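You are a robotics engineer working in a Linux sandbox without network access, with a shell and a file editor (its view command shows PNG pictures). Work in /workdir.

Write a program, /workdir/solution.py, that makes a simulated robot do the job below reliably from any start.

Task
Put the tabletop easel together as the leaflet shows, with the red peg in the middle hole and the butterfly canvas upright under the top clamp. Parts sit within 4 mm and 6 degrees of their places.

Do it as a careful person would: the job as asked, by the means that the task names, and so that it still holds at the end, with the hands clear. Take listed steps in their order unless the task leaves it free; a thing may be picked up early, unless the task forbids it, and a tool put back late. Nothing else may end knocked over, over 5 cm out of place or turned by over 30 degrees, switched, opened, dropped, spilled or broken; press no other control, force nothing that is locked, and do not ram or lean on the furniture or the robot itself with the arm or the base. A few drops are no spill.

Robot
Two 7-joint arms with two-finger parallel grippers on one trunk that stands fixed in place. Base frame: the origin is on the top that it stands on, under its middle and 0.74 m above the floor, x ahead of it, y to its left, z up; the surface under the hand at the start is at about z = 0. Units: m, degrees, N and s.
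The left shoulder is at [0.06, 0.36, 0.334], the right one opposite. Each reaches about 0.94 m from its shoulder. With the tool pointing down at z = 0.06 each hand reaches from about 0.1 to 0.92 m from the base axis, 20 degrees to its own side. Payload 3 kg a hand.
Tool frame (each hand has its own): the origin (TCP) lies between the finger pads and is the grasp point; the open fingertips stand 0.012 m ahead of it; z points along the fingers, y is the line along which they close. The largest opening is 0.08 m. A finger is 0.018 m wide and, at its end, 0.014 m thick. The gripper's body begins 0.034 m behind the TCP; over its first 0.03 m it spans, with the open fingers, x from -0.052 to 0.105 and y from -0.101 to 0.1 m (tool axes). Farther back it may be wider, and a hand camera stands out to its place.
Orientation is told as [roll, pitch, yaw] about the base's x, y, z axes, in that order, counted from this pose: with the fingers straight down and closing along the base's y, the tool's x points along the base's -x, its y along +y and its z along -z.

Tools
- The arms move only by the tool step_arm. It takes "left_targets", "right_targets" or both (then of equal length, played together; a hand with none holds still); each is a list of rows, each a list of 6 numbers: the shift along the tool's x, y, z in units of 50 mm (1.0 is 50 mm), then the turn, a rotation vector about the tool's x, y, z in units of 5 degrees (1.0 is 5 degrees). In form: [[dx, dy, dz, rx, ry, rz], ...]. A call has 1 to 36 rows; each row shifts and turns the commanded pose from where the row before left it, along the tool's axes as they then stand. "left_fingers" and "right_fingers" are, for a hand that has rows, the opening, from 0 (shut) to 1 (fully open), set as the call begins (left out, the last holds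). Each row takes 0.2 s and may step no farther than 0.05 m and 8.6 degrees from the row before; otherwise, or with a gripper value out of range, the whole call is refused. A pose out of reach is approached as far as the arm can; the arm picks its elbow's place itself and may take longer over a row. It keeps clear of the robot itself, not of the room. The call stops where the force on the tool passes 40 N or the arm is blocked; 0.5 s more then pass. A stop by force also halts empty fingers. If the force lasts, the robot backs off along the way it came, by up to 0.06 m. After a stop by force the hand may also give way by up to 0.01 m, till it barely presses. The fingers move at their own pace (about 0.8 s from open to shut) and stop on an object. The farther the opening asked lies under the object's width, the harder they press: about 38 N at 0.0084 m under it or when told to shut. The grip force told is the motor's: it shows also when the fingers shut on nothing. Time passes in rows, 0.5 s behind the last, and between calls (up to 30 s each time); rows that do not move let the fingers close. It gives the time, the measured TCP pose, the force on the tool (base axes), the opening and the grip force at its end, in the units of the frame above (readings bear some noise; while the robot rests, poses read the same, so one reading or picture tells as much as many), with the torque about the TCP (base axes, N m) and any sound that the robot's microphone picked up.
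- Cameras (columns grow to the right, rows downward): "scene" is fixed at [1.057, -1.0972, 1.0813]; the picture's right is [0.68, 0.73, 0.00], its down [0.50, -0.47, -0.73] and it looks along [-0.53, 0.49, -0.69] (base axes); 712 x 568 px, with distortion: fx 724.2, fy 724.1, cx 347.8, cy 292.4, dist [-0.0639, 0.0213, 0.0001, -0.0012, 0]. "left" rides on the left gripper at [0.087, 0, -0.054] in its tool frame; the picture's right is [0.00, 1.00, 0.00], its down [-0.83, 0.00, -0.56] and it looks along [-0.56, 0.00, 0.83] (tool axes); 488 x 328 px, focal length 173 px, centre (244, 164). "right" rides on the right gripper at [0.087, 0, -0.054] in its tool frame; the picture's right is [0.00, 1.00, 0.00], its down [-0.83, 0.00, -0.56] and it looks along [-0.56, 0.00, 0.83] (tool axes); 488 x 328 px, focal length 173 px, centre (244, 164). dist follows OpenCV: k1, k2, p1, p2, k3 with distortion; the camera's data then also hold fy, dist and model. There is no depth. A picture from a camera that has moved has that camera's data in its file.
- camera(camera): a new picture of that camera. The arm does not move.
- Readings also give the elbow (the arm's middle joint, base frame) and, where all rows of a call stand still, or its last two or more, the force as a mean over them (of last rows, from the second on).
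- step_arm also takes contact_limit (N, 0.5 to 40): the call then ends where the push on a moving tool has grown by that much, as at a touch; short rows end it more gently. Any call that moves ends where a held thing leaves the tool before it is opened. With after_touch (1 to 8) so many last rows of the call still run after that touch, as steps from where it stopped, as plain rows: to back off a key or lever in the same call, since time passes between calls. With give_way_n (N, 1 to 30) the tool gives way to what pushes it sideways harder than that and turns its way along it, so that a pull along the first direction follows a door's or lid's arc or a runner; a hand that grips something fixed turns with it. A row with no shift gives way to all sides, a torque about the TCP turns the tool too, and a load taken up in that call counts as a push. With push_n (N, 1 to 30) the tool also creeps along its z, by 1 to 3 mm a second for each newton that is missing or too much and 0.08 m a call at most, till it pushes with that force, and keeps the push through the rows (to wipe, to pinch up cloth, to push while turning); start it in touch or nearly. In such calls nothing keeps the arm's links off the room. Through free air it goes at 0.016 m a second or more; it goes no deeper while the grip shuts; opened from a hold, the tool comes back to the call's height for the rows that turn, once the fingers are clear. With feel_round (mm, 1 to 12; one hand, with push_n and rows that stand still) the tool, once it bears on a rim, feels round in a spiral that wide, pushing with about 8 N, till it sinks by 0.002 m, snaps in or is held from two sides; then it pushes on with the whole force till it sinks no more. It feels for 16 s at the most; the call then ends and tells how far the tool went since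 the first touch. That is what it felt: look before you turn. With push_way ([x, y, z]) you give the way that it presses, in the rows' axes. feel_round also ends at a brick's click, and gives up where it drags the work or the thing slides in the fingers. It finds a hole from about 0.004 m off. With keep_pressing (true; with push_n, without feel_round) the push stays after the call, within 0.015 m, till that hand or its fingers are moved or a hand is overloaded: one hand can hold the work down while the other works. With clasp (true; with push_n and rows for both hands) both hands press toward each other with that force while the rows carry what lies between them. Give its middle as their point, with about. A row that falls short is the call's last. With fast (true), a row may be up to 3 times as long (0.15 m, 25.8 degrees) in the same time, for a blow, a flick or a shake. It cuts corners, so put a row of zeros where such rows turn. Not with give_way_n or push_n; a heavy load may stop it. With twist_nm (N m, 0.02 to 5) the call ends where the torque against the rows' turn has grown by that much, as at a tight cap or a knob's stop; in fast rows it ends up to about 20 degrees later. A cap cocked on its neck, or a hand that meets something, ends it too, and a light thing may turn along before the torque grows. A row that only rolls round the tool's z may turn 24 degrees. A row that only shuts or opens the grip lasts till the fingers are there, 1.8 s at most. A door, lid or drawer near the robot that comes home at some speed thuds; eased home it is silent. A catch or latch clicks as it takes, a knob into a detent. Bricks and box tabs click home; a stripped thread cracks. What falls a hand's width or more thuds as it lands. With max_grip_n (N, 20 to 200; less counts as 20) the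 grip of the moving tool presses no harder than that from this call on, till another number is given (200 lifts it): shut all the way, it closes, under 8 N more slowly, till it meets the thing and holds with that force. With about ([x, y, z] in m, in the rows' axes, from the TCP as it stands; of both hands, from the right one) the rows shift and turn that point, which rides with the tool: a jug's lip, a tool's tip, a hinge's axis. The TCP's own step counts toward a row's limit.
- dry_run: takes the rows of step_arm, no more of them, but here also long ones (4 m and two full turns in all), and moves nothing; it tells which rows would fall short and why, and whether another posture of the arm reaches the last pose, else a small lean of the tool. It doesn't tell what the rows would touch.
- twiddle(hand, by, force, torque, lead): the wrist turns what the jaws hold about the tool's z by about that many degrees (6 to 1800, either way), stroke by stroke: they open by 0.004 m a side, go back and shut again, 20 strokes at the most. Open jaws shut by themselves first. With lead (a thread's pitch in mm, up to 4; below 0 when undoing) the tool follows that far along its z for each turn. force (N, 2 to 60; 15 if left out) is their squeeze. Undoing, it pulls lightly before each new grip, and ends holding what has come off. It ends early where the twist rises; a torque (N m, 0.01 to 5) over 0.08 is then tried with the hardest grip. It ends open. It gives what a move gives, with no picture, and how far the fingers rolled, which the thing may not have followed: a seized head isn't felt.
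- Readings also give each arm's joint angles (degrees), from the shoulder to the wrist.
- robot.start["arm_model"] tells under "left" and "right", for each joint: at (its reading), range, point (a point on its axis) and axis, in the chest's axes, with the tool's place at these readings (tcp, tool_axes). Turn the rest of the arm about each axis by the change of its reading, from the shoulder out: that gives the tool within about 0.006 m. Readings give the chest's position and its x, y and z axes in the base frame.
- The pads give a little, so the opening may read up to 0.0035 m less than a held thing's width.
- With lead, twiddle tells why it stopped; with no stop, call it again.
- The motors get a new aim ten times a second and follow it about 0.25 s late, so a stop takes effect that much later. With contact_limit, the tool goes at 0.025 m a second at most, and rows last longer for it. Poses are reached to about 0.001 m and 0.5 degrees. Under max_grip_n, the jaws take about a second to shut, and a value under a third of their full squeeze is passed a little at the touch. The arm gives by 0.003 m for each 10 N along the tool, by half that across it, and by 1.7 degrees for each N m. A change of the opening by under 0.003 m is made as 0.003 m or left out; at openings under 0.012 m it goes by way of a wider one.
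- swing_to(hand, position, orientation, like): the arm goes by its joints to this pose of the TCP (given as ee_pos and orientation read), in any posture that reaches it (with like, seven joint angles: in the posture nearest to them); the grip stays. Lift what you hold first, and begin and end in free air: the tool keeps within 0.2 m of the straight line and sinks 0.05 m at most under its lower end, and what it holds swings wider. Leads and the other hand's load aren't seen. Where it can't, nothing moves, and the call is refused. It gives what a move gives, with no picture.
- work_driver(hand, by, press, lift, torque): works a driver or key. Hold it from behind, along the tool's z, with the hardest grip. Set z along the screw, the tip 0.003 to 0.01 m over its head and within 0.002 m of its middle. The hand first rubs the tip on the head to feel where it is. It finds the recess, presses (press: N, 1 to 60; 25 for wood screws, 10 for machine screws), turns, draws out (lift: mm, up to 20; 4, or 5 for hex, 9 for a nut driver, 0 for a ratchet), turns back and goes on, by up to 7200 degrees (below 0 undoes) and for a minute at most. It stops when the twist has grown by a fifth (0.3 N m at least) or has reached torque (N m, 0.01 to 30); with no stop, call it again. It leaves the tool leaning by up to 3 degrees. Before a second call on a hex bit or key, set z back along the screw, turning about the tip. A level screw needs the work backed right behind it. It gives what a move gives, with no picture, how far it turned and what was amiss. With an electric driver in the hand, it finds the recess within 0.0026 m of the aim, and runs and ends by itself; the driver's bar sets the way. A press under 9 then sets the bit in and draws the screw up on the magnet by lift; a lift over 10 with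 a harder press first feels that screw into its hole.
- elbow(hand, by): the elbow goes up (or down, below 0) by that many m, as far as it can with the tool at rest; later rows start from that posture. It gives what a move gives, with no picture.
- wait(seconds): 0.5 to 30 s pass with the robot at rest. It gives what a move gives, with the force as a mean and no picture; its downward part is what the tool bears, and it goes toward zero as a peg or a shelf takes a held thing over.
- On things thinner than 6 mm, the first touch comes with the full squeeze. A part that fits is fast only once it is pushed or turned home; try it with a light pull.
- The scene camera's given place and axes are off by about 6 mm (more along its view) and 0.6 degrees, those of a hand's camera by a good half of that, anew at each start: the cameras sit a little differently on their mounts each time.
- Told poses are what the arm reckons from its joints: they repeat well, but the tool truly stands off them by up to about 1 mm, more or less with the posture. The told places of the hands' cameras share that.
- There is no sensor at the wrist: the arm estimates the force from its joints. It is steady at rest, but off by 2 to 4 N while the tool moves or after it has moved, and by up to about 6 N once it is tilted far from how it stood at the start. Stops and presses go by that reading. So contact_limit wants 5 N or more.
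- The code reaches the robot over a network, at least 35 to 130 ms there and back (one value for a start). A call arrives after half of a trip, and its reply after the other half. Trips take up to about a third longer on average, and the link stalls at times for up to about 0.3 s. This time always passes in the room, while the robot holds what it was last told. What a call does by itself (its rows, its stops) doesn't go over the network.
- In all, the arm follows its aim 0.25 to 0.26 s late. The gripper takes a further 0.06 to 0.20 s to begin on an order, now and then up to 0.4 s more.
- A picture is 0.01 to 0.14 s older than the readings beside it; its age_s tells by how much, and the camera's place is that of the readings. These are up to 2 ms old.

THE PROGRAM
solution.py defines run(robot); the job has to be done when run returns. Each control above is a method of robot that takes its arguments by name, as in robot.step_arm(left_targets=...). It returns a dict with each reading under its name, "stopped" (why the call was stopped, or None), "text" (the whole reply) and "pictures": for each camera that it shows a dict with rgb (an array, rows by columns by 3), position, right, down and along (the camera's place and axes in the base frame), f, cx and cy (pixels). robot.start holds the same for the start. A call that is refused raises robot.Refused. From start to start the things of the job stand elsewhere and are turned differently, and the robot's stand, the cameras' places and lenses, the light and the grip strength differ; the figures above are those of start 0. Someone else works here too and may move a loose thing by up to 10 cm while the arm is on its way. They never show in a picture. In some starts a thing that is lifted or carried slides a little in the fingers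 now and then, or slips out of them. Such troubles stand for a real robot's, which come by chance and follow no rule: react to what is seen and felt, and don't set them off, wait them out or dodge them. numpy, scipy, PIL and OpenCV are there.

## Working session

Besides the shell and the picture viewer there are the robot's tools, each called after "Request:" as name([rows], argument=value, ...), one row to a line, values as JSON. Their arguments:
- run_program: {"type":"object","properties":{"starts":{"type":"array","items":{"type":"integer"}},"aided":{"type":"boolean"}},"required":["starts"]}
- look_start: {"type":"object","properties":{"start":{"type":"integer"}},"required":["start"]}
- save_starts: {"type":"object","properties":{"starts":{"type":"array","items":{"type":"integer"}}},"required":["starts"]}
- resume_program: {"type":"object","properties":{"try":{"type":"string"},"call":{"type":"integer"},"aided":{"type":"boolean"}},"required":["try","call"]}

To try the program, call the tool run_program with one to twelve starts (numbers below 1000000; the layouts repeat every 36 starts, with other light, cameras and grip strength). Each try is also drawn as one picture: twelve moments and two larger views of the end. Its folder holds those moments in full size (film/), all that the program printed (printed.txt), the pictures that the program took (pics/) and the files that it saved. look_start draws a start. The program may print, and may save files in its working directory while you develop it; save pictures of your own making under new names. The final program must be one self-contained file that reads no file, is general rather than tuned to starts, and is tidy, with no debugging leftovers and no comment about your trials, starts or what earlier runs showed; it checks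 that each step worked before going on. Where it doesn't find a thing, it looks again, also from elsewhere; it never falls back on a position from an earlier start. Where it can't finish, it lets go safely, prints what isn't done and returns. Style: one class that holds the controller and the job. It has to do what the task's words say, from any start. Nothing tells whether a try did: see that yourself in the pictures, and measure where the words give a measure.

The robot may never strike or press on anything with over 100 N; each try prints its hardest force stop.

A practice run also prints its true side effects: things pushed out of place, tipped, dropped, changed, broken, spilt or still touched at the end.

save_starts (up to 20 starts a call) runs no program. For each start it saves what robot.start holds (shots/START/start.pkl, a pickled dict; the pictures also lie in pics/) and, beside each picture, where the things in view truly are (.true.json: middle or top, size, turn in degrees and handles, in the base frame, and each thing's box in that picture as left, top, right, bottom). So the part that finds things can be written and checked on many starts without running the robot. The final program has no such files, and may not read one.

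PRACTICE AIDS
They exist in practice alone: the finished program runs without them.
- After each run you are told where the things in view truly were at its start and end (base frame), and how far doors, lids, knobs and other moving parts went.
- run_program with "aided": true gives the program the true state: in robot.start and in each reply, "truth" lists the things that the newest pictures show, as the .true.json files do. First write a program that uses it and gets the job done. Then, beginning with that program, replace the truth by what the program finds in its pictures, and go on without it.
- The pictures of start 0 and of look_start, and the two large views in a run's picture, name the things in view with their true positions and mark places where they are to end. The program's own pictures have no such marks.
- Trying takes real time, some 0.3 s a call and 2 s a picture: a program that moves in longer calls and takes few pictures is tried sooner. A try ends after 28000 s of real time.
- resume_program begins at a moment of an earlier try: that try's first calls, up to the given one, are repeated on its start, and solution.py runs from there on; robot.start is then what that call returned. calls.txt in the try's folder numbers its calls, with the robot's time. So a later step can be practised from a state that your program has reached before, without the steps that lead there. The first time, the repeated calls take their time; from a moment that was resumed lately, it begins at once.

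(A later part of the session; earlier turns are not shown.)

View /workdir/v/a.png

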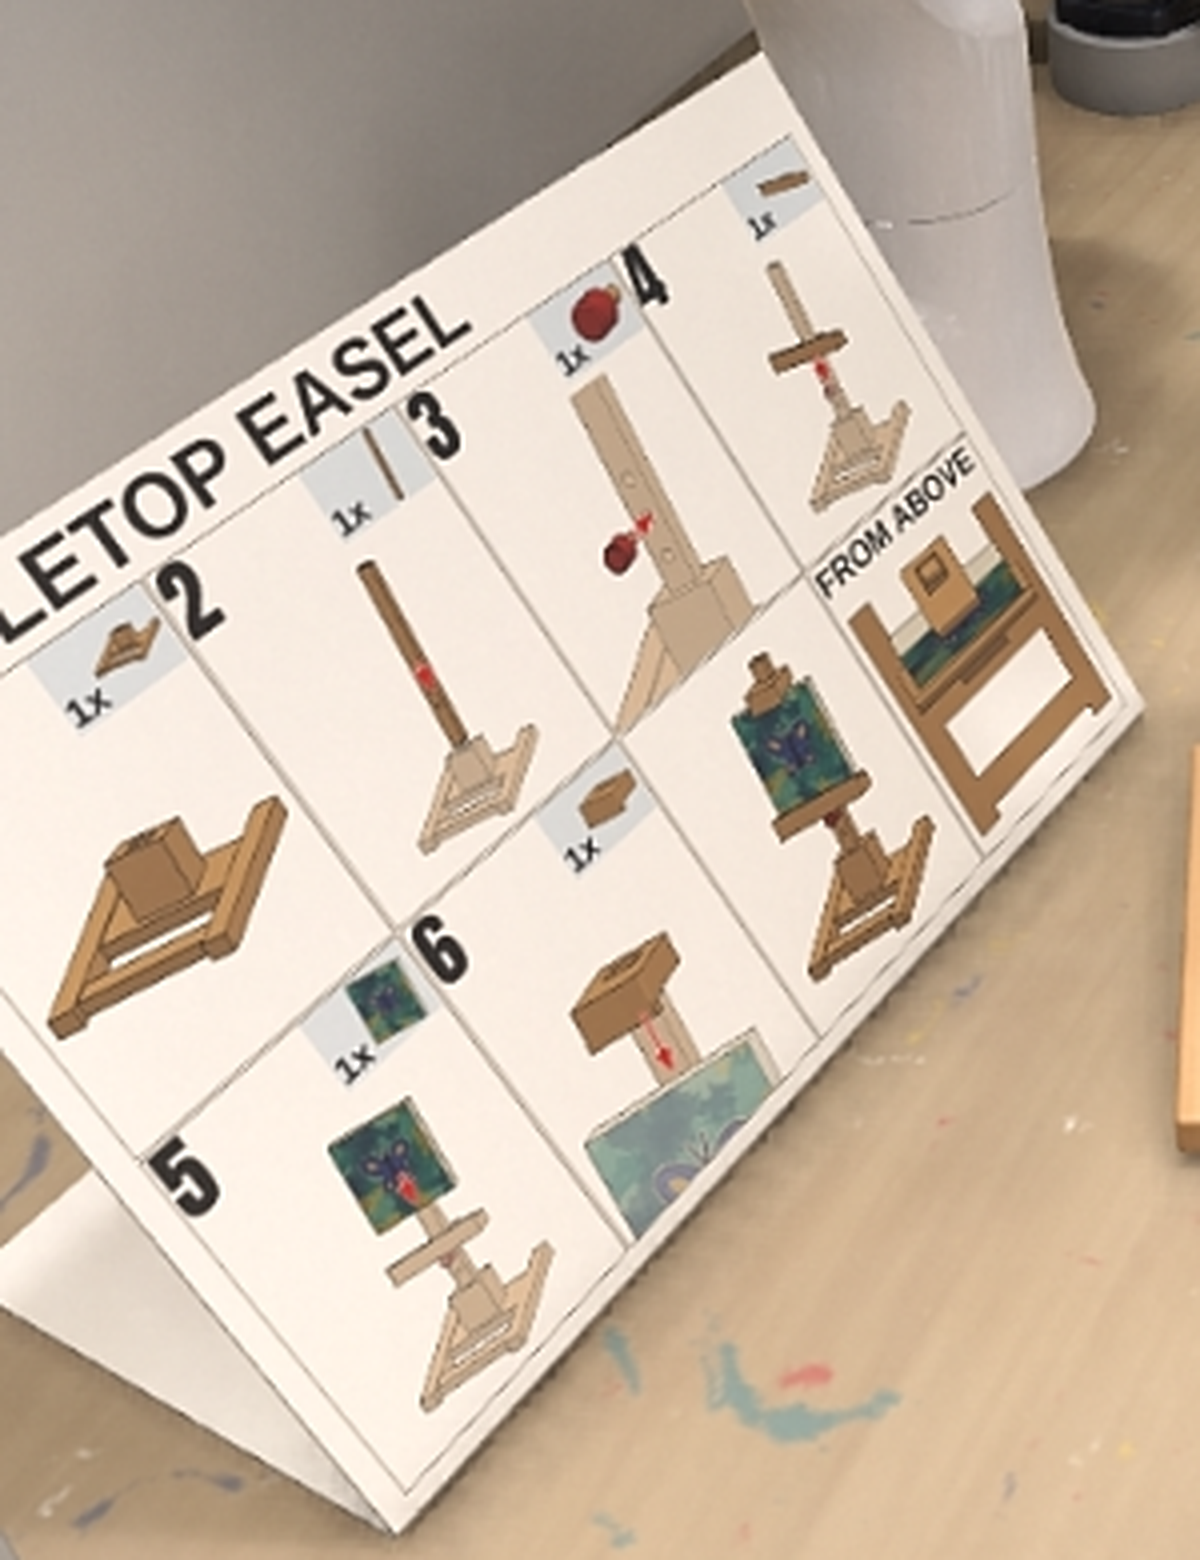

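View /workdir/v/c.png

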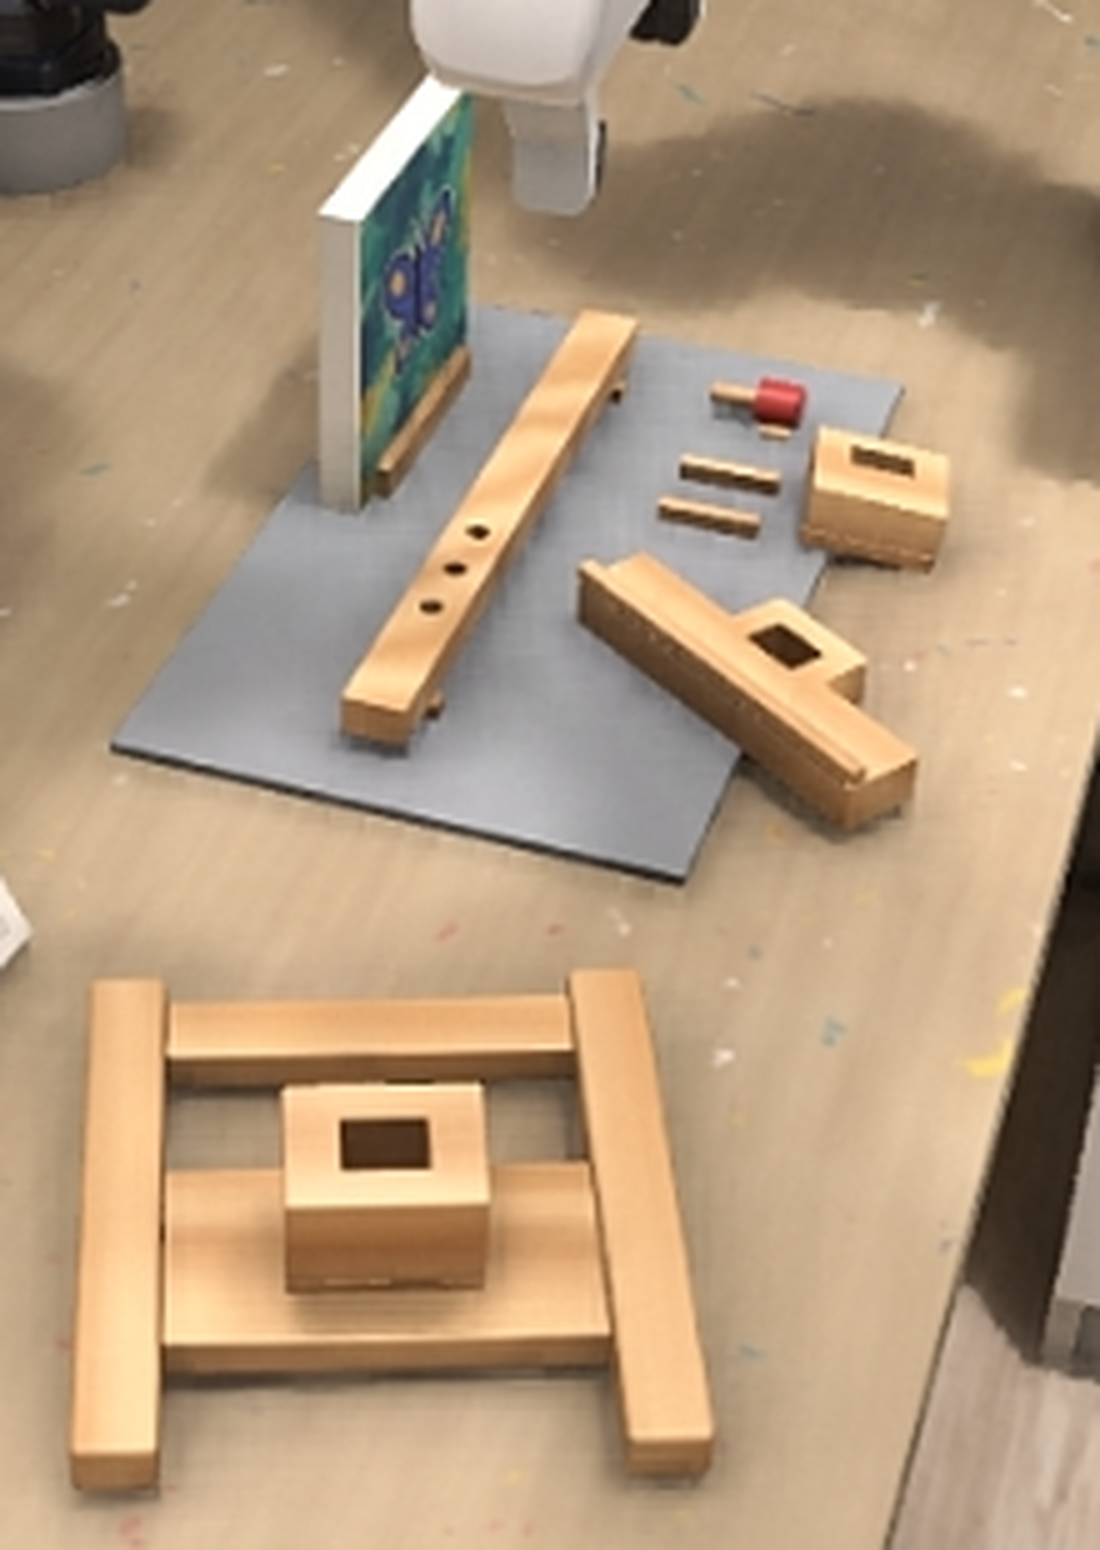

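```bash
cd /workdir; mkdir -p dev; cat > dev/base.py <<'EOF'
import numpy as np, pickle, time
from scipy.spatial.transform import Rotation as Rot
DOWN = np.diag([-1.0, 1.0, -1.0])
def rpy(r,p,y): return Rot.from_euler('xyz',[r,p,y],degrees=True).as_matrix()@DOWN
def Rz(a): return Rot.from_euler('z',a,degrees=True).as_matrix()
def Ry(a): return Rot.from_euler('y',a,degrees=True).as_matrix()
def Rx(a): return Rot.from_euler('x',a,degrees=True).as_matrix()
class Ex:
    def __init__(s,robot):
        s.r=robot; s.last=dict(robot.start); s.shots=[]
    def pose(s,h='right'):
        return np.array(s.last[h+'_ee_pos']), rpy(*s.last[h+'_orientation'])
    def rows(s,p0,R0,p,R,step=0.04,turn=8.0):
        rv=Rot.from_matrix(R0.T@R).as_rotvec()
        n=max(1,int(np.ceil(max(np.linalg.norm(p-p0)/step,np.degrees(np.linalg.norm(rv))/turn))))
        out=[]
        for i in range(n):
            Ri=R0@Rot.from_rotvec(rv*i/n).as_matrix()
            out.append([float(v) for v in np.r_[Ri.T@(p-p0)/n/0.05,np.degrees(rv/n)/5]])
        return out
    def go(s,p,R,h='right',step=0.04,fingers=None,**kw):
        p0,R0=s.pose(h)
        rows=s.rows(p0,R0,np.array(p,float),R,step)
        for i in range(0,len(rows),36):
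            a={h+'_targets':rows[i:i+36]}
            if fingers is not None: a[h+'_fingers']=fingers
            r=s.r.step_arm(**a,**kw); s.last.update(r)
        p1,R1=s.pose(h)
        print('go',np.round(p,4),'err',np.round((p1-p)*1000,1),round(np.degrees(Rot.from_matrix(R1.T@R).magnitude()),2),r['stopped'],s.last[h+'_joint angles'],s.last[h+'_wrist_force'],list(r.get('pictures',{})))
        return r
    def shot(s,cam='right',tag=''):
        r=s.r.camera(camera=cam)
        s.shots.append(dict(pic=r['pictures'][cam],cam=cam,tag=tag,truth=r.get('truth'),read={k:v for k,v in s.last.items() if k not in('pictures','arm_model','truth')}))
        return r
    def save(s): pickle.dump(s.shots,open('shots.pkl','wb'))
EOF
cat > dev/e1.py <<'EOF'
def run(robot):
    e=Ex(robot)
    print(robot.start.get('truth'))
    T={t['name']:t for t in robot.start['truth']} if isinstance(robot.start['truth'],list) else {t['name']:t for t in robot.start['truth']['things']}
    r=e.go([0.42,-0.5,0.30],rpy(0,0,0))
    print(r['text'])
    r=e.shot(); print(r['text'], list(r))
    def view(target,az,el,dist,off=20,tag=''):
        # camera looks at target, heading az, elevation el under the horizon; target off degrees from tool z
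        R=Rz(az)@Ry(-(90-el-off))@DOWN
        d=Rz(az)@np.array([np.cos(np.radians(el)),0,-np.sin(np.radians(el))])
        cam=np.array(target)-d*dist
        p=cam-R@np.array([0.087,0,-0.054])
        e.go(p,R); e.shot(tag=tag)
    f=np.array(T['easel foot']['centre'])
    for az in (0,-45,-90,-135,-90,-45,0,45,90,135):
        view(f,az,60,0.21,off=18,tag='foot')
    for az in (90,45,0,-45,-90):
        view(f,az,88,0.19,off=18,tag='foot')
    e.go([0.42,-0.5,0.30],rpy(0,0,0))
    e.save()
EOF
cat dev/base.py dev/e1.py > solution.py
```

```text
(no output)
```

Request:
run_program(starts=[20], aided=true)

```text
start 20: the program ran to its end; ended at 31 s after 33 calls; force stops 0; side effects: none; picture: runs/003_start20/film.png
truly, at the start (base frame, m): easel foot middle [0.369, -0.573, 0.035], turned 133.0 degrees; easel mast middle [0.318, -0.25, 0.021], turned -177.0 degrees; ledge peg middle [0.38, -0.126, 0.015], turned 93.0 degrees; canvas ledge middle [0.401, -0.326, 0.019], turned 93.0 degrees; butterfly canvas middle [0.25, -0.194, 0.071], turned 93.0 degrees; top clamp middle [0.391, -0.194, 0.02], turned 93.0 degrees; easel parts board middle [0.333, -0.249, 0.01], turned 93.0 degrees
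truly, at the end (base frame, m): easel foot middle [0.369, -0.573, 0.035], turned 133.0 degrees; easel mast middle [0.318, -0.25, 0.021], turned -177.0 degrees; ledge peg middle [0.38, -0.126, 0.015], turned 93.0 degrees; canvas ledge middle [0.401, -0.326, 0.019], turned 93.0 degrees; butterfly canvas middle [0.25, -0.194, 0.071], turned 93.0 degrees; top clamp middle [0.391, -0.194, 0.02], turned 93.0 degrees; easel parts board middle [0.333, -0.249, 0.01], turned 93.0 degrees
3]
right_orientation: [0.1, 0.0, 0.0]
right_wrist_force: [-0.1, -0.4, -0.5]
right_ft_torque: [0.05, -0.06, -0.04]
right_grip_width: 0.08
right_finger_force: 0.1
right_joint angles: [-18.6, -26.3, -2.6, 150.3, -1.3, 56.0, -20.2]
right_elbow: [-0.004, -0.3419, 0.654]
right joints allow a turn about the tool's z of: [190.0, -240.0]
chest position: [0.0002, 0.0001, 0.334]
chest axes: [[1.0, 0.0, 0.0], [0.0, 1.0, 0.0], [0.0, 0.0, 1.0]]
taken ['stopped', 'text', 'taken', 'truth', 'pictures']
go [ 0.3603 -0.573   0.1821] err [-0.6 -1.   0.2] 0.26 None [-19.2, -19.0, -19.9, 167.4, 3.3, 21.1, -41.8] [-0.8, -0.3, -0.7] []
go [ 0.3629 -0.5669  0.1821] err [-0.3 -0.3 -0.1] 0.48 None [-38.7, -18.8, 5.1, 169.1, -3.5, 17.8, 14.9] [0.2, -1.2, -0.7] []
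go [ 0.369  -0.5643  0.1821] err [0.6 0.4 0.3] 0.31 None [-53.8, -18.2, 25.0, 164.7, -7.0, 26.2, 66.6] [0.8, -1.8, -0.8] []
go [ 0.3751 -0.5669  0.1821] err [ 0.1  0.7 -0.3] 0.25 None [-64.4, -15.2, 36.5, 157.7, -4.0, 37.8, 109.0] [0.1, 0.2, -0.4] []
go [ 0.369  -0.5643  0.1821] err [-0.2 -0.2 -0.2] 0.42 None [-54.0, -18.2, 24.8, 164.8, -6.0, 26.0, 65.2] [0.1, -1.0, -1.5] []
go [ 0.3629 -0.5669  0.1821] err [0.4 0.2 0.3] 0.29 None [-38.4, -18.8, 4.9, 169.1, -3.4, 17.8, 14.4] [0.3, 0.1, -1.7] []
go [ 0.3603 -0.573   0.1821] err [-0.6 -0.4  0.2] 0.1 None [-18.8, -19.1, -20.4, 167.4, 2.7, 21.2, -41.0] [0.5, -1.6, -1.3] []
go [ 0.3629 -0.5791  0.1821] err [ 0.6 -0.3 -0.1] 0.33 None [-5.5, -17.5, -36.1, 161.1, 3.1, 32.1, -87.8] [-0.8, -0.4, 0.0] []
go [ 0.369  -0.5817  0.1821] err [-0.2  0.2  0.1] 0.33 None [3.9, -13.6, -44.2, 153.9, 0.3, 43.6, -129.2] [-0.3, 1.0, -0.5] []
go [ 0.3751 -0.5791  0.1821] err [-0.4  0.3  0.2] 0.44 None [9.7, -10.6, -46.1, 150.0, -7.8, 49.4, -164.6] [-0.2, 0.3, 0.5] []
go [ 0.369  -0.5109  0.149 ] err [ 0.7 -0.   0.1] 0.7 None [-9.5, -14.2, -17.8, 166.9, -45.2, 26.3, -75.5] [0.3, -1.4, 0.2] []
go [ 0.4129 -0.5291  0.149 ] err [ 0.2  0.2 -0.4] 0.36 None [-7.3, -3.0, -14.6, 152.4, -24.9, 39.8, -46.5] [0.0, -0.8, 0.7] []
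go [ 0.4311 -0.573   0.149 ] err [-0.2 -0.2 -0.3] 0.28 None [-10.3, 5.3, -17.3, 140.7, -7.6, 49.0, -22.0] [0.7, 0.4, 0.6] []
go [ 0.4129 -0.6169  0.149 ] err [ 0.4  0.1 -0.2] 0.32 None [-14.6, 7.3, -22.0, 138.0, 6.6, 51.1, 3.6] [0.4, 0.8, 0.3] []
go [ 0.369  -0.6351  0.149 ] err [0.  0.2 0.3] 0.31 None [-18.0, 2.2, -26.8, 145.2, 17.1, 45.9, 31.9] [0.4, -0.5, -0.1] []
go [ 0.42 -0.5   0.3 ] err [-2.1  0.4  0.5] 0.52 None [-4.7, -27.8, -16.2, 150.6, -9.1, 56.5, -14.5] [0.5, -0.5, -0.8] []
```

```bash
cd /workdir; ls runs/003_start20 runs/003_start20/pics | head -70; head -c 4500 runs/003_start20/printed.txt; head runs/003_start20/calls.txt; cat > dev/mont.py <<'EOF'
import sys,pickle,numpy as np
from PIL import Image
def mont(ims,out,cols=3,scale=1):
    h,w=ims[0].shape[:2]; w=int(w*scale); h=int(h*scale)
    W=Image.new('RGB',(w*cols,h*((len(ims)+cols-1)//cols)))
    for i,a in enumerate(ims): W.paste(Image.fromarray(a).resize((w,h),Image.LANCZOS),(w*(i%cols),h*(i//cols)))
    W.save(out)
if __name__=='__main__':
    S=pickle.load(open(sys.argv[1],'rb'))
    idx=eval(sys.argv[2]); mont([S[i]['pic']['rgb'] for i in idx],'v/m.png',int(sys.argv[3]),float(sys.argv[4]))
EOF
python3 dev/mont.py runs/003_start20/shots.pkl "range(0,16,1)" 4 0.9
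```

```text
runs/003_start20:
calls.txt
film
film.png
pics
printed.txt
shots.pkl
solution.py

runs/003_start20/pics:
000_left.json
000_left.png
000_right.json
000_right.png
000_scene.json
000_scene.png
002_right.json
002_right.png
004_right.json
004_right.png
006_right.json
006_right.png
009_right.json
009_right.png
011_right.json
011_right.png
013_right.json
013_right.png
016_right.json
016_right.png
018_right.json
018_right.png
020_right.json
020_right.png
023_right.json
023_right.png
025_right.json
025_right.png
027_right.json
027_right.png
030_right.json
030_right.png
032_right.json
032_right.png
034_right.json
034_right.png
037_right.json
037_right.png
[{'name': 'easel foot', 'centre': [0.369, -0.573, 0.035], 'size': [0.174, 0.19, 0.07], 'yaw': 133.0, 'tilt': 0, 'foot_top_z': [0.0, 0.07]}, {'name': 'easel mast', 'centre': [0.318, -0.25, 0.021], 'size': [0.024, 0.016, 0.29], 'yaw': -177.0, 'tilt': 90, 'foot_top_z': [0.013, 0.029]}, {'name': 'ledge peg', 'centre': [0.38, -0.126, 0.015], 'size': [0.017, 0.017, 0.038], 'yaw': 93.0, 'tilt': 90, 'foot_top_z': [0.006, 0.023]}, {'name': 'canvas ledge', 'centre': [0.401, -0.326, 0.019], 'size': [0.15, 0.055, 0.025], 'yaw': 93.0, 'tilt': 0, 'foot_top_z': [0.006, 0.031]}, {'name': 'butterfly canvas', 'centre': [0.25, -0.194, 0.071], 'size': [0.13, 0.017, 0.13], 'yaw': 93.0, 'tilt': 0, 'foot_top_z': [0.006, 0.136]}, {'name': 'top clamp', 'centre': [0.391, -0.194, 0.02], 'size': [0.052, 0.055, 0.025], 'yaw': 93.0, 'tilt': 0, 'foot_top_z': [0.007, 0.032]}, {'name': 'easel parts board', 'centre': [0.333, -0.249, 0.01], 'size': [0.34, 0.21, 0.02], 'yaw': 93.0, 'tilt': 0, 'foot_top_z': [0.0, 0.02]}]
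go [ 0.42 -0.5   0.3 ] err [0.1 0.3 0.3] 0.1 None [-18.6, -26.3, -2.6, 150.3, -1.3, 56.0, -20.2] [-0.1, -0.4, -0.5] []
clock: 1.0
left_ee_pos: [0.5477, -0.0819, 0.3486]
left_orientation: [0.0, 0.0, 0.0]
left_wrist_force: [0.1, 0.5, 0.3]
left_ft_torque: [-0.05, -0.01, 0.0]
left_grip_width: 0.08
left_finger_force: 0.2
left_joint angles: [35.5, 19.1, 7.9, 90.6, -2.7, 70.5, 43.9]
left_elbow: [0.2001, 0.246, 0.606]
right_ee_pos: [0.4201, -0.4997, 0.3003]
right_orientation: [0.1, 0.0, 0.0]
right_wrist_force: [-0.1, -0.4, -0.5]
right_ft_torque: [0.05, -0.06, -0.04]
right_grip_width: 0.08
right_finger_force: 0.1
right_joint angles: [-18.6, -26.3, -2.6, 150.3, -1.3, 56.0, -20.2]
right_elbow: [-0.004, -0.3419, 0.654]
right joints allow a turn about the tool's z of: [190.0, -240.0]
chest position: [0.0002, 0.0001, 0.334]
chest axes: [[1.0, 0.0, 0.0], [0.0, 1.0, 0.0], [0.0, 0.0, 1.0]]
taken ['stopped', 'text', 'taken', 'truth', 'pictures']
go [ 0.3603 -0.573   0.1821] err [-0.6 -1.   0.2] 0.26 None [-19.2, -19.0, -19.9, 167.4, 3.3, 21.1, -41.8] [-0.8, -0.3, -0.7] []
go [ 0.3629 -0.5669  0.1821] err [-0.3 -0.3 -0.1] 0.48 None [-38.7, -18.8, 5.1, 169.1, -3.5, 17.8, 14.9] [0.2, -1.2, -0.7] []
go [ 0.369  -0.5643  0.1821] err [0.6 0.4 0.3] 0.31 None [-53.8, -18.2, 25.0, 164.7, -7.0, 26.2, 66.6] [0.8, -1.8, -0.8] []
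go [ 0.3751 -0.5669  0.1821] err [ 0.1  0.7 -0.3] 0.25 None [-64.4, -15.2, 36.5, 157.7, -4.0, 37.8, 109.0] [0.1, 0.2, -0.4] []
go [ 0.369  -0.5643  0.1821] err [-0.2 -0.2 -0.2] 0.42 None [-54.0, -18.2, 24.8, 164.8, -6.0, 26.0, 65.2] [0.1, -1.0, -1.5] []
go [ 0.3629 -0.5669  0.1821] err [0.4 0.2 0.3] 0.29 None [-38.4, -18.8, 4.9, 169.1, -3.4, 17.8, 14.4] [0.3, 0.1, -1.7] []
go [ 0.3603 -0.573   0.1821] err [-0.6 -0.4  0.2] 0.1 None [-18.8, -19.1, -20.4, 167.4, 2.7, 21.2, -41.0] [0.5, -1.6, -1.3] []
go [ 0.3629 -0.5791  0.1821] err [ 0.6 -0.3 -0.1] 0.33 None [-5.5, -17.5, -36.1, 161.1, 3.1, 32.1, -87.8] [-0.8, -0.4, 0.0] []
go [ 0.369  -0.5817  0.1821] err [-0.2  0.2  0.1] 0.33 None [3.9, -13.6, -44.2, 153.9, 0.3, 43.6, -129.2] [-0.3, 1.0, -0.5] []
go [ 0.3751 -0.5791  0.1821] err [-0.4  0.3  0.2] 0.44 None [9.7, -10.6, -46.1, 150.0, -7.8, 49.4, -164.6] [-0.2, 0.3, 0.5] []
go [ 0.369  -0.5109  0.149 ] err [ 0.7 -0.   0.1] 0.7 None [-9.5, -14.2, -17.8, 166.9, -45.2, 26.3, -75.5] [0.3, -1.4, 0.2] []
go [ 0.4129 -0.5291  0.149 ] err [ 0.2  0.2 -0.4] 0.36 None [-7.3, -3.0, -14.6, 152.4, -24.9, 39.8, -46.5] [0.0, -0.8, 0.7] []
go [ 0.4311 -0.573   0.149 ] err [-0.2 -0.2 -0.3] 0.28 None [-10.3, 5.3, -17.3, 140.7, -7.6, 49.0, -22.0] [0.7, 0.4, 0.6] []
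go [ 0.4129 -0.6169  0.149 ] err [ 0.4  0.1 -0.2] 0.32 None [-14.6, 7.3, -22.0, 138.0, 6.6, 51.1, 3.6] [0.4, 0.8, 0.3] []
go [ 0.369  -0.6351  0.149 ] err [0.  0.2 0.3] 0.31 None [-18.0, 2.2, -26.8, 145.2, 17.1, 45.9, 31.9] [0.4, -0.5, -0.1] []
go [ 0.42 -0.5   0.3 ] err [-2.1  0.4  0.5] 0.52 None [-4.7, -27.8, -16.2, 150.6, -9.1, 56.5, -14.5] [0.5, -0.5, -0.8] []
1 1.0 s step_arm
2 1.0 s camera
3 2.4 s step_arm
4 2.5 s camera
5 4.2 s step_arm
6 4.3 s camera
7 6.0 s step_arm
8 6.1 s camera
9 7.9 s step_arm
10 7.9 s camera
```

View /workdir/v/m.png

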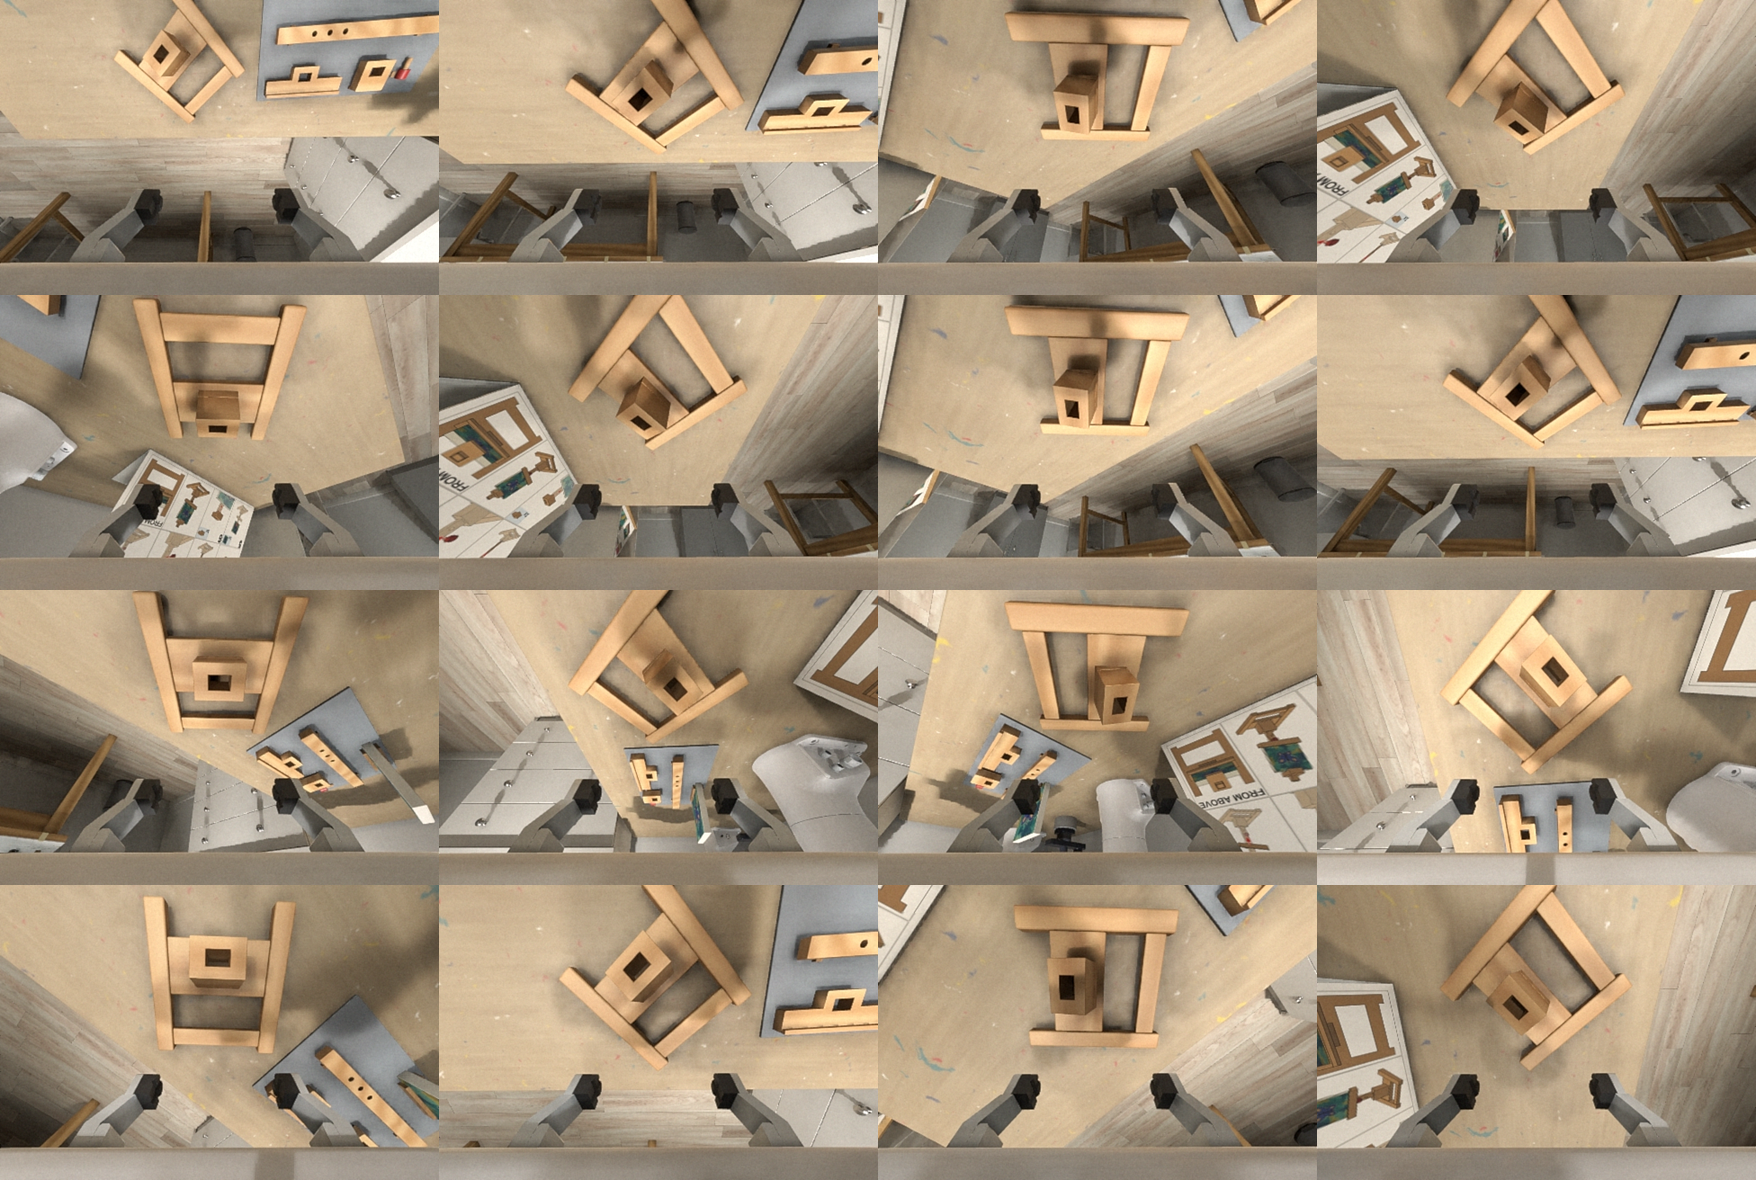

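```bash
cd /workdir; cat > dev/t.py <<'EOF'
import sys; sys.path.insert(0,'dev')
from base import *
for s in list(range(12))+[20]:
    d=pickle.load(open(f'shots/{s}/start.pkl','rb'))
    o=[]
    for h in ('left','right'):
        p=np.array(d[h+'_ee_pos']);R=rpy(*d[h+'_orientation']);c=d['pictures'][h]
        Rc=np.c_[c['right'],c['down'],c['along']]
        o+= [np.round(R.T@(c['position']-p),4),np.round(R.T@c['along'],3),np.round(R.T@c['right'],3),c['f']]
    print(s,*o[4:],'|',*o[:2],d['pictures']['scene']['f'])
EOF
python3 dev/t.py
cat > dev/e2.py <<'EOF'
def run(robot):
    e=Ex(robot)
    T={t['name']:t for t in robot.start['truth']}
    e.go([0.55,0.15,0.36],rpy(0,0,0),'left')
    e.go([0.42,-0.4,0.30],rpy(0,0,0))
    def view(target,az,el,dist,off=20,tag=''):
        R=Rz(az)@Ry(-(90-el-off))@DOWN
        d=Rz(az)@np.array([np.cos(np.radians(el)),0,-np.sin(np.radians(el))])
        cam=np.array(target)-d*dist
        p=cam-R@np.array([0.087,0,-0.054])
        e.go(p,R); e.shot(tag=tag)
    f=np.array(T['canvas ledge']['centre'])
    for az in (0,45,90,135,90,0,-45,-90,-135,-180): 
        view(f,az,55,0.17,off=28,tag='ledge')
    for az in (-135,-90,0): view(f,az,80,0.13,off=20,tag='ledge')
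    e.go([0.43,-0.25,0.22],rpy(0,0,0))
    f=np.array(T['top clamp']['centre'])+[0,0.03,0]
    e.go([0.43,-0.2,0.22],rpy(0,0,-90))
    for az,el,d in ((-90,60,0.17),(-135,55,0.16),(-180,55,0.16),(-180,80,0.13)): view(f,az,el,d,off=28,tag='clamp')
    e.go([0.43,-0.2,0.22],rpy(0,0,-90));e.go([0.43,-0.2,0.22],rpy(0,0,45))
    for az,el,d in ((90,60,0.17),(135,55,0.16),(170,55,0.16),(135,80,0.13)): view(f,az,el,d,off=28,tag='clamp')
    e.go([0.43,-0.25,0.25],rpy(0,0,90))
    for p,y in (([0.35,-0.22,0.2],90),([0.33,-0.2,0.2],170),([0.35,-0.25,0.2],0),([0.3,-0.25,0.2],0),([0.33,-0.3,0.2],-90),([0.3,-0.2,0.2],-170)):
        e.go(p,rpy(0,0,y)); e.shot(tag='board')
    e.go([0.35,-0.5,0.25],rpy(0,0,-60))
    F=T['easel foot']; yaw=F['yaw']; c=np.array(F['centre'])
    g=c+Rz(yaw)@[0,0.035,0]; g[2]=0.055
    R=rpy(0,0,yaw-90)
    e.go(g+[0,0,0.08],R); e.shot(tag='foot')
    e.go(g,R,contact_limit=10); e.shot(tag='grip')
    r=robot.step_arm(right_targets=[[0]*6]*4,right_fingers=0.0); e.last.update(r); print(r['text'])
    e.go(g+[0,0,0.02],R); r=e.shot(tag='grip'); print(r['truth'][0]); print(robot.wait(seconds=0.5)['right_wrist_force'])
    g2=g+[0.0,-0.08,0]; R2=rpy(0,0,yaw-90-100)
    e.go(g2+[0,0,0.02],R2); e.go(g2,R2,contact_limit=8)
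    r=robot.step_arm(right_targets=[[0]*6]*4,right_fingers=1.0); e.last.update(r)
    e.go(g2+[0,0,0.15],R2); r=e.shot('scene')
    e.save()
EOF
cat dev/base.py dev/e2.py > solution.py
```

```text
0 [ 0.0876 -0.0001 -0.0533] [-0.563  0.     0.826] [0.001 1.    0.   ] 172.8 | [ 0.0876  0.0001 -0.0533] [-0.563  0.001  0.826] 724.2
1 [ 0.0872 -0.0001 -0.0532] [-0.561 -0.002  0.828] [-0.002  1.     0.   ] 172.8 | [ 0.0871  0.     -0.0534] [-0.561 -0.002  0.828] 625.8
2 [ 0.0871 -0.0004 -0.0532] [-0.561  0.001  0.828] [ 0.     1.    -0.001] 172.8 | [ 0.0867 -0.0002 -0.0532] [-0.562  0.001  0.827] 724.2
3 [ 0.0859  0.0003 -0.0533] [-0.562 -0.001  0.827] [0.001 1.    0.002] 172.8 | [ 0.0863  0.0001 -0.0532] [-0.562 -0.001  0.827] 533.5
4 [ 0.0875 -0.0006 -0.0532] [-0.562  0.     0.827] [-0.001  1.    -0.001] 172.8 | [ 0.0875 -0.0003 -0.0532] [-0.562 -0.     0.827] 594.1
5 [ 0.0868  0.001  -0.0532] [-0.563 -0.002  0.827] [-0.001  1.     0.002] 172.8 | [ 0.0867  0.0005 -0.0534] [-0.563 -0.001  0.827] 548.7
6 [ 0.0864 -0.0007 -0.0533] [-0.562  0.     0.827] [0. 1. 0.] 172.8 | [ 0.0865 -0.0004 -0.0532] [-0.562 -0.     0.827] 546.1
7 [ 0.0869 -0.0009 -0.0534] [-0.562 -0.002  0.827] [-0.001  1.     0.003] 172.8 | [ 0.0868 -0.0005 -0.0533] [-0.562 -0.003  0.827] 563.7
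8 [ 0.0864  0.0001 -0.0531] [-0.563  0.001  0.827] [-0.001  1.    -0.001] 172.8 | [ 0.0861 -0.0003 -0.0532] [-0.562  0.     0.827] 724.2
9 [ 0.0857  0.0002 -0.0533] [-0.563  0.001  0.827] [ 0.001  1.    -0.001] 172.8 | [ 0.0858 -0.0002 -0.0535] [-0.562  0.002  0.827] 724.2
10 [ 0.0856  0.0004 -0.0534] [-0.562  0.     0.827] [ 0.  1. -0.] 172.8 | [ 0.0856  0.     -0.0536] [-0.563  0.001  0.827] 724.2
11 [ 0.0874 -0.0001 -0.0528] [-0.563  0.001  0.826] [ 0.  1. -0.] 172.8 | [ 0.0874  0.0001 -0.0532] [-0.562 -0.     0.827] 703.6
20 [ 0.0862 -0.0006 -0.0535] [-0.564  0.     0.826] [ 0.  1. -0.] 172.8 | [ 0.0863 -0.0005 -0.0533] [-0.564  0.001  0.826] 585.2
```

Request:
run_program(starts=[20], aided=true)

```text
start 20: the program ran to its end; ended at 91 s after 75 calls; force stops 0; side effects: none; picture: runs/004_start20/film.png
truly, at the start (base frame, m): easel foot middle [0.369, -0.573, 0.035], turned 133.0 degrees; easel mast middle [0.318, -0.25, 0.021], turned -177.0 degrees; ledge peg middle [0.38, -0.126, 0.015], turned 93.0 degrees; canvas ledge middle [0.401, -0.326, 0.019], turned 93.0 degrees; butterfly canvas middle [0.25, -0.194, 0.071], turned 93.0 degrees; top clamp middle [0.391, -0.194, 0.02], turned 93.0 degrees; easel parts board middle [0.333, -0.249, 0.01], turned 93.0 degrees
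truly, at the end (base frame, m): easel foot middle [0.318, -0.6, 0.035], turned 133.0 degrees; easel mast middle [0.318, -0.25, 0.021], turned -177.0 degrees; ledge peg middle [0.38, -0.126, 0.015], turned 93.0 degrees; canvas ledge middle [0.401, -0.326, 0.019], turned 93.0 degrees; butterfly canvas middle [0.25, -0.194, 0.071], turned 93.0 degrees; top clamp middle [0.391, -0.194, 0.02], turned 93.0 degrees; easel leaflet middle [0.054, -0.768, 0.133], turned 85.0 degrees
.7, -0.7, 0.3] []
go [ 0.33 -0.2   0.2 ] err [-0.1  0.4  0. ] 0.24 None [23.6, -29.5, 8.6, 169.4, 6.6, 40.1, -143.8] [0.3, -1.0, 0.2] []
go [ 0.35 -0.25  0.2 ] err [-0.2  0.  -0.8] 0.3 None [-10.4, -35.4, 37.7, 168.9, 30.5, 44.9, -0.8] [0.3, 0.4, -0.5] []
go [ 0.3  -0.25  0.2 ] err [0.  0.3 0.5] 0.22 None [-18.5, -61.5, 56.3, 173.7, 53.7, 64.9, -12.9] [-0.1, 0.3, 0.3] []
go [ 0.33 -0.3   0.2 ] err [ 0.4 -0.3  0.7] 0.32 None [-40.0, -67.8, 64.1, 170.3, 60.9, 72.4, 59.6] [-0.5, -0.2, -0.9] []
go [ 0.3 -0.2  0.2] err [ 10.5 -35.   -0.5] 28.0 None [-33.9, -84.8, 71.3, 168.7, 70.9, 88.3, 118.7] [0.2, -0.7, 0.6] []
go [ 0.35 -0.5   0.25] err [-29.1 191.1 -36.5] 58.9 None [-43.5, -79.3, 64.5, 170.7, 63.1, 83.3, 83.8] [0.0, -0.1, -0.1] []
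go [ 0.3434 -0.5969  0.135 ] err [-0.2 -0.2 -1.2] 0.61 None [-77.4, -7.7, 40.1, 161.3, 11.8, 25.6, -91.3] [-0.4, -0.8, 0.4] []
go [ 0.3434 -0.5969  0.055 ] err [ 0.6 -0.1  0.8] 0.55 None [-71.3, 12.6, 24.2, 159.1, -29.7, 10.1, -61.1] [-0.2, -0.8, -0.3] []
clock: 81.4
left_ee_pos: [0.5499, 0.1499, 0.3599]
left_orientation: [0.0, 0.0, 0.0]
left_wrist_force: [-0.1, 1.2, -0.3]
left_mean force: [-0.09, 1.2, -0.23]
left_ft_torque: [-0.2, 0.09, -0.15]
left_grip_width: 0.08
left_finger_force: 0.1
left_joint angles: [23.0, -3.6, 0.3, 118.7, 0.0, 65.0, 23.3]
left_elbow: [0.117, 0.3351, 0.655]
right_ee_pos: [0.3439, -0.5969, 0.0557]
right_orientation: [-0.5, -0.1, 42.8]
right_wrist_force: [-0.3, -0.8, -0.5]
right_mean force: [-0.26, -0.81, -0.63]
right_ft_torque: [0.09, -0.19, 0.07]
right_grip_width: 0.0
right_finger_force: 27.8
right_joint angles: [-71.3, 12.6, 24.2, 159.1, -29.7, 10.1, -61.1]
right_elbow: [0.138, -0.4839, 0.626]
right joints allow a turn about the tool's z of: [250.0, -180.0]
chest position: [0.0002, 0.0001, 0.334]
chest axes: [[1.0, 0.0, 0.0], [0.0, 1.0, 0.0], [0.0, 0.0, 1.0]]
go [ 0.3434 -0.5969  0.075 ] err [0.2 0.2 0.3] 0.3 None [-77.1, 7.9, 32.6, 160.5, -19.5, 13.4, -68.6] [-0.2, -0.5, -0.2] []
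{'name': 'easel foot', 'centre': [0.318, -0.6, 0.035], 'size': [0.174, 0.19, 0.07], 'yaw': 133.0, 'tilt': 0, 'foot_top_z': [0.0, 0.07]}
[-0.3, -0.5, -0.2]
go [ 0.3434 -0.6769  0.075 ] err [ 0.1  0.2 -0.3] 0.42 None [-63.0, 12.5, 13.0, 150.8, -8.8, 17.5, 15.0] [0.3, 1.2, -0.3] []
go [ 0.3434 -0.6769  0.055 ] err [ 0.1  0.2 -0.2] 0.36 None [-60.6, 16.3, 10.0, 150.1, -12.4, 14.2, 17.7] [-0.2, -0.3, -0.8] []
go [ 0.3434 -0.6769  0.205 ] err [-0.5 -1.   0.4] 0.22 None [-62.8, -9.4, 14.9, 150.1, 4.1, 38.9, 5.7] [-0.2, 0.1, -1.0] []
```

```bash
cd /workdir; python3 - <<'EOF'
import pickle
S=pickle.load(open('runs/004_start20/shots.pkl','rb'))
for i,s in enumerate(S):
    f=[t for t in s['truth'] if t['name']=='easel foot']
    print(i,s['tag'],s['read']['clock'],s['read']['right_ee_pos'],f[0]['centre'] if f else None, end=' | ')
EOF
python3 dev/mont.py runs/004_start20/shots.pkl "[0,2,3,4,7,8,9,10,13,14,15,16,17,18,19,20,21,22,24,27]" 4 1.0
```

```text
0 ledge 4.7 [0.396, -0.3263, 0.1161] [0.369, -0.573, 0.035] | 1 ledge 6.5 [0.3987, -0.3286, 0.1155] [0.369, -0.573, 0.035] | 2 ledge 8.5 [0.4004, -0.3313, 0.1152] [0.369, -0.573, 0.035] | 3 ledge 10.5 [0.4046, -0.3295, 0.115] [0.369, -0.573, 0.035] | 4 ledge 12.4 [0.4016, -0.3307, 0.115] [0.369, -0.573, 0.035] | 5 ledge 15.4 [0.3954, -0.3261, 0.1151] [0.369, -0.573, 0.035] | 6 ledge 17.2 [0.3986, -0.3217, 0.1157] [0.369, -0.573, 0.035] | 7 ledge 19.1 [0.4006, -0.3218, 0.1155] [0.369, -0.573, 0.035] | 8 ledge 20.9 [0.4046, -0.3228, 0.1155] [0.369, -0.573, 0.035] | 9 ledge 22.8 [0.4048, -0.3253, 0.1146] [0.369, -0.573, 0.035] | 10 ledge 23.6 [0.4049, -0.3253, 0.1145] [0.369, -0.573, 0.035] | 11 ledge 24.4 [0.4048, -0.3258, 0.1145] [0.369, -0.573, 0.035] | 12 ledge 29.3 [0.4549, -0.3263, 0.0788] [0.369, -0.573, 0.035] | 13 clamp 35.5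 [0.39, -0.1675, 0.1164] [0.369, -0.573, 0.035] | 14 clamp 37.3 [0.3903, -0.1656, 0.1081] [0.369, -0.573, 0.035] | 15 clamp 38.2 [0.3903, -0.1656, 0.1081] [0.369, -0.573, 0.035] | 16 clamp 39.0 [0.3903, -0.1656, 0.1081] [0.369, -0.573, 0.035] | 17 clamp 46.7 [0.3905, -0.1599, 0.1161] [0.369, -0.573, 0.035] | 18 clamp 48.5 [0.3903, -0.1632, 0.1079] [0.369, -0.573, 0.035] | 19 clamp 50.2 [0.3902, -0.1635, 0.1087] [0.369, -0.573, 0.035] | 20 clamp 52.0 [0.3612, -0.1335, 0.0695] [0.369, -0.573, 0.035] | 21 board 55.1 [0.3499, -0.2202, 0.1997] [0.369, -0.573, 0.035] | 22 board 57.9 [0.3299, -0.1996, 0.2] [0.369, -0.573, 0.035] | 23 board 62.9 [0.3498, -0.25, 0.1992] [0.369, -0.573, 0.035] | 24 board 64.1 [0.3, -0.2497, 0.2005] [0.369, -0.573, 0.035] | 25 board 67.2 [0.3304, -0.3003, 0.2007] [0.369, -0.573, 0.035] | 26 board 69.2 [0.3105, -0.235, 0.1995] [0.369, -0.573, 0.035] | 27 foot 75.4 [0.3432, -0.5971, 0.1338] [0.369, -0.573, 0.035] | 28 grip 79.2 [0.344, -0.597, 0.0558] [0.318, -0.6, 0.035] | 29 grip 82.2 [0.3436, -0.5967, 0.0753] [0.318, -0.6, 0.035] | 30  91.3 [0.3429, -0.6779, 0.2054] [0.318, -0.6, 0.035] | 
```

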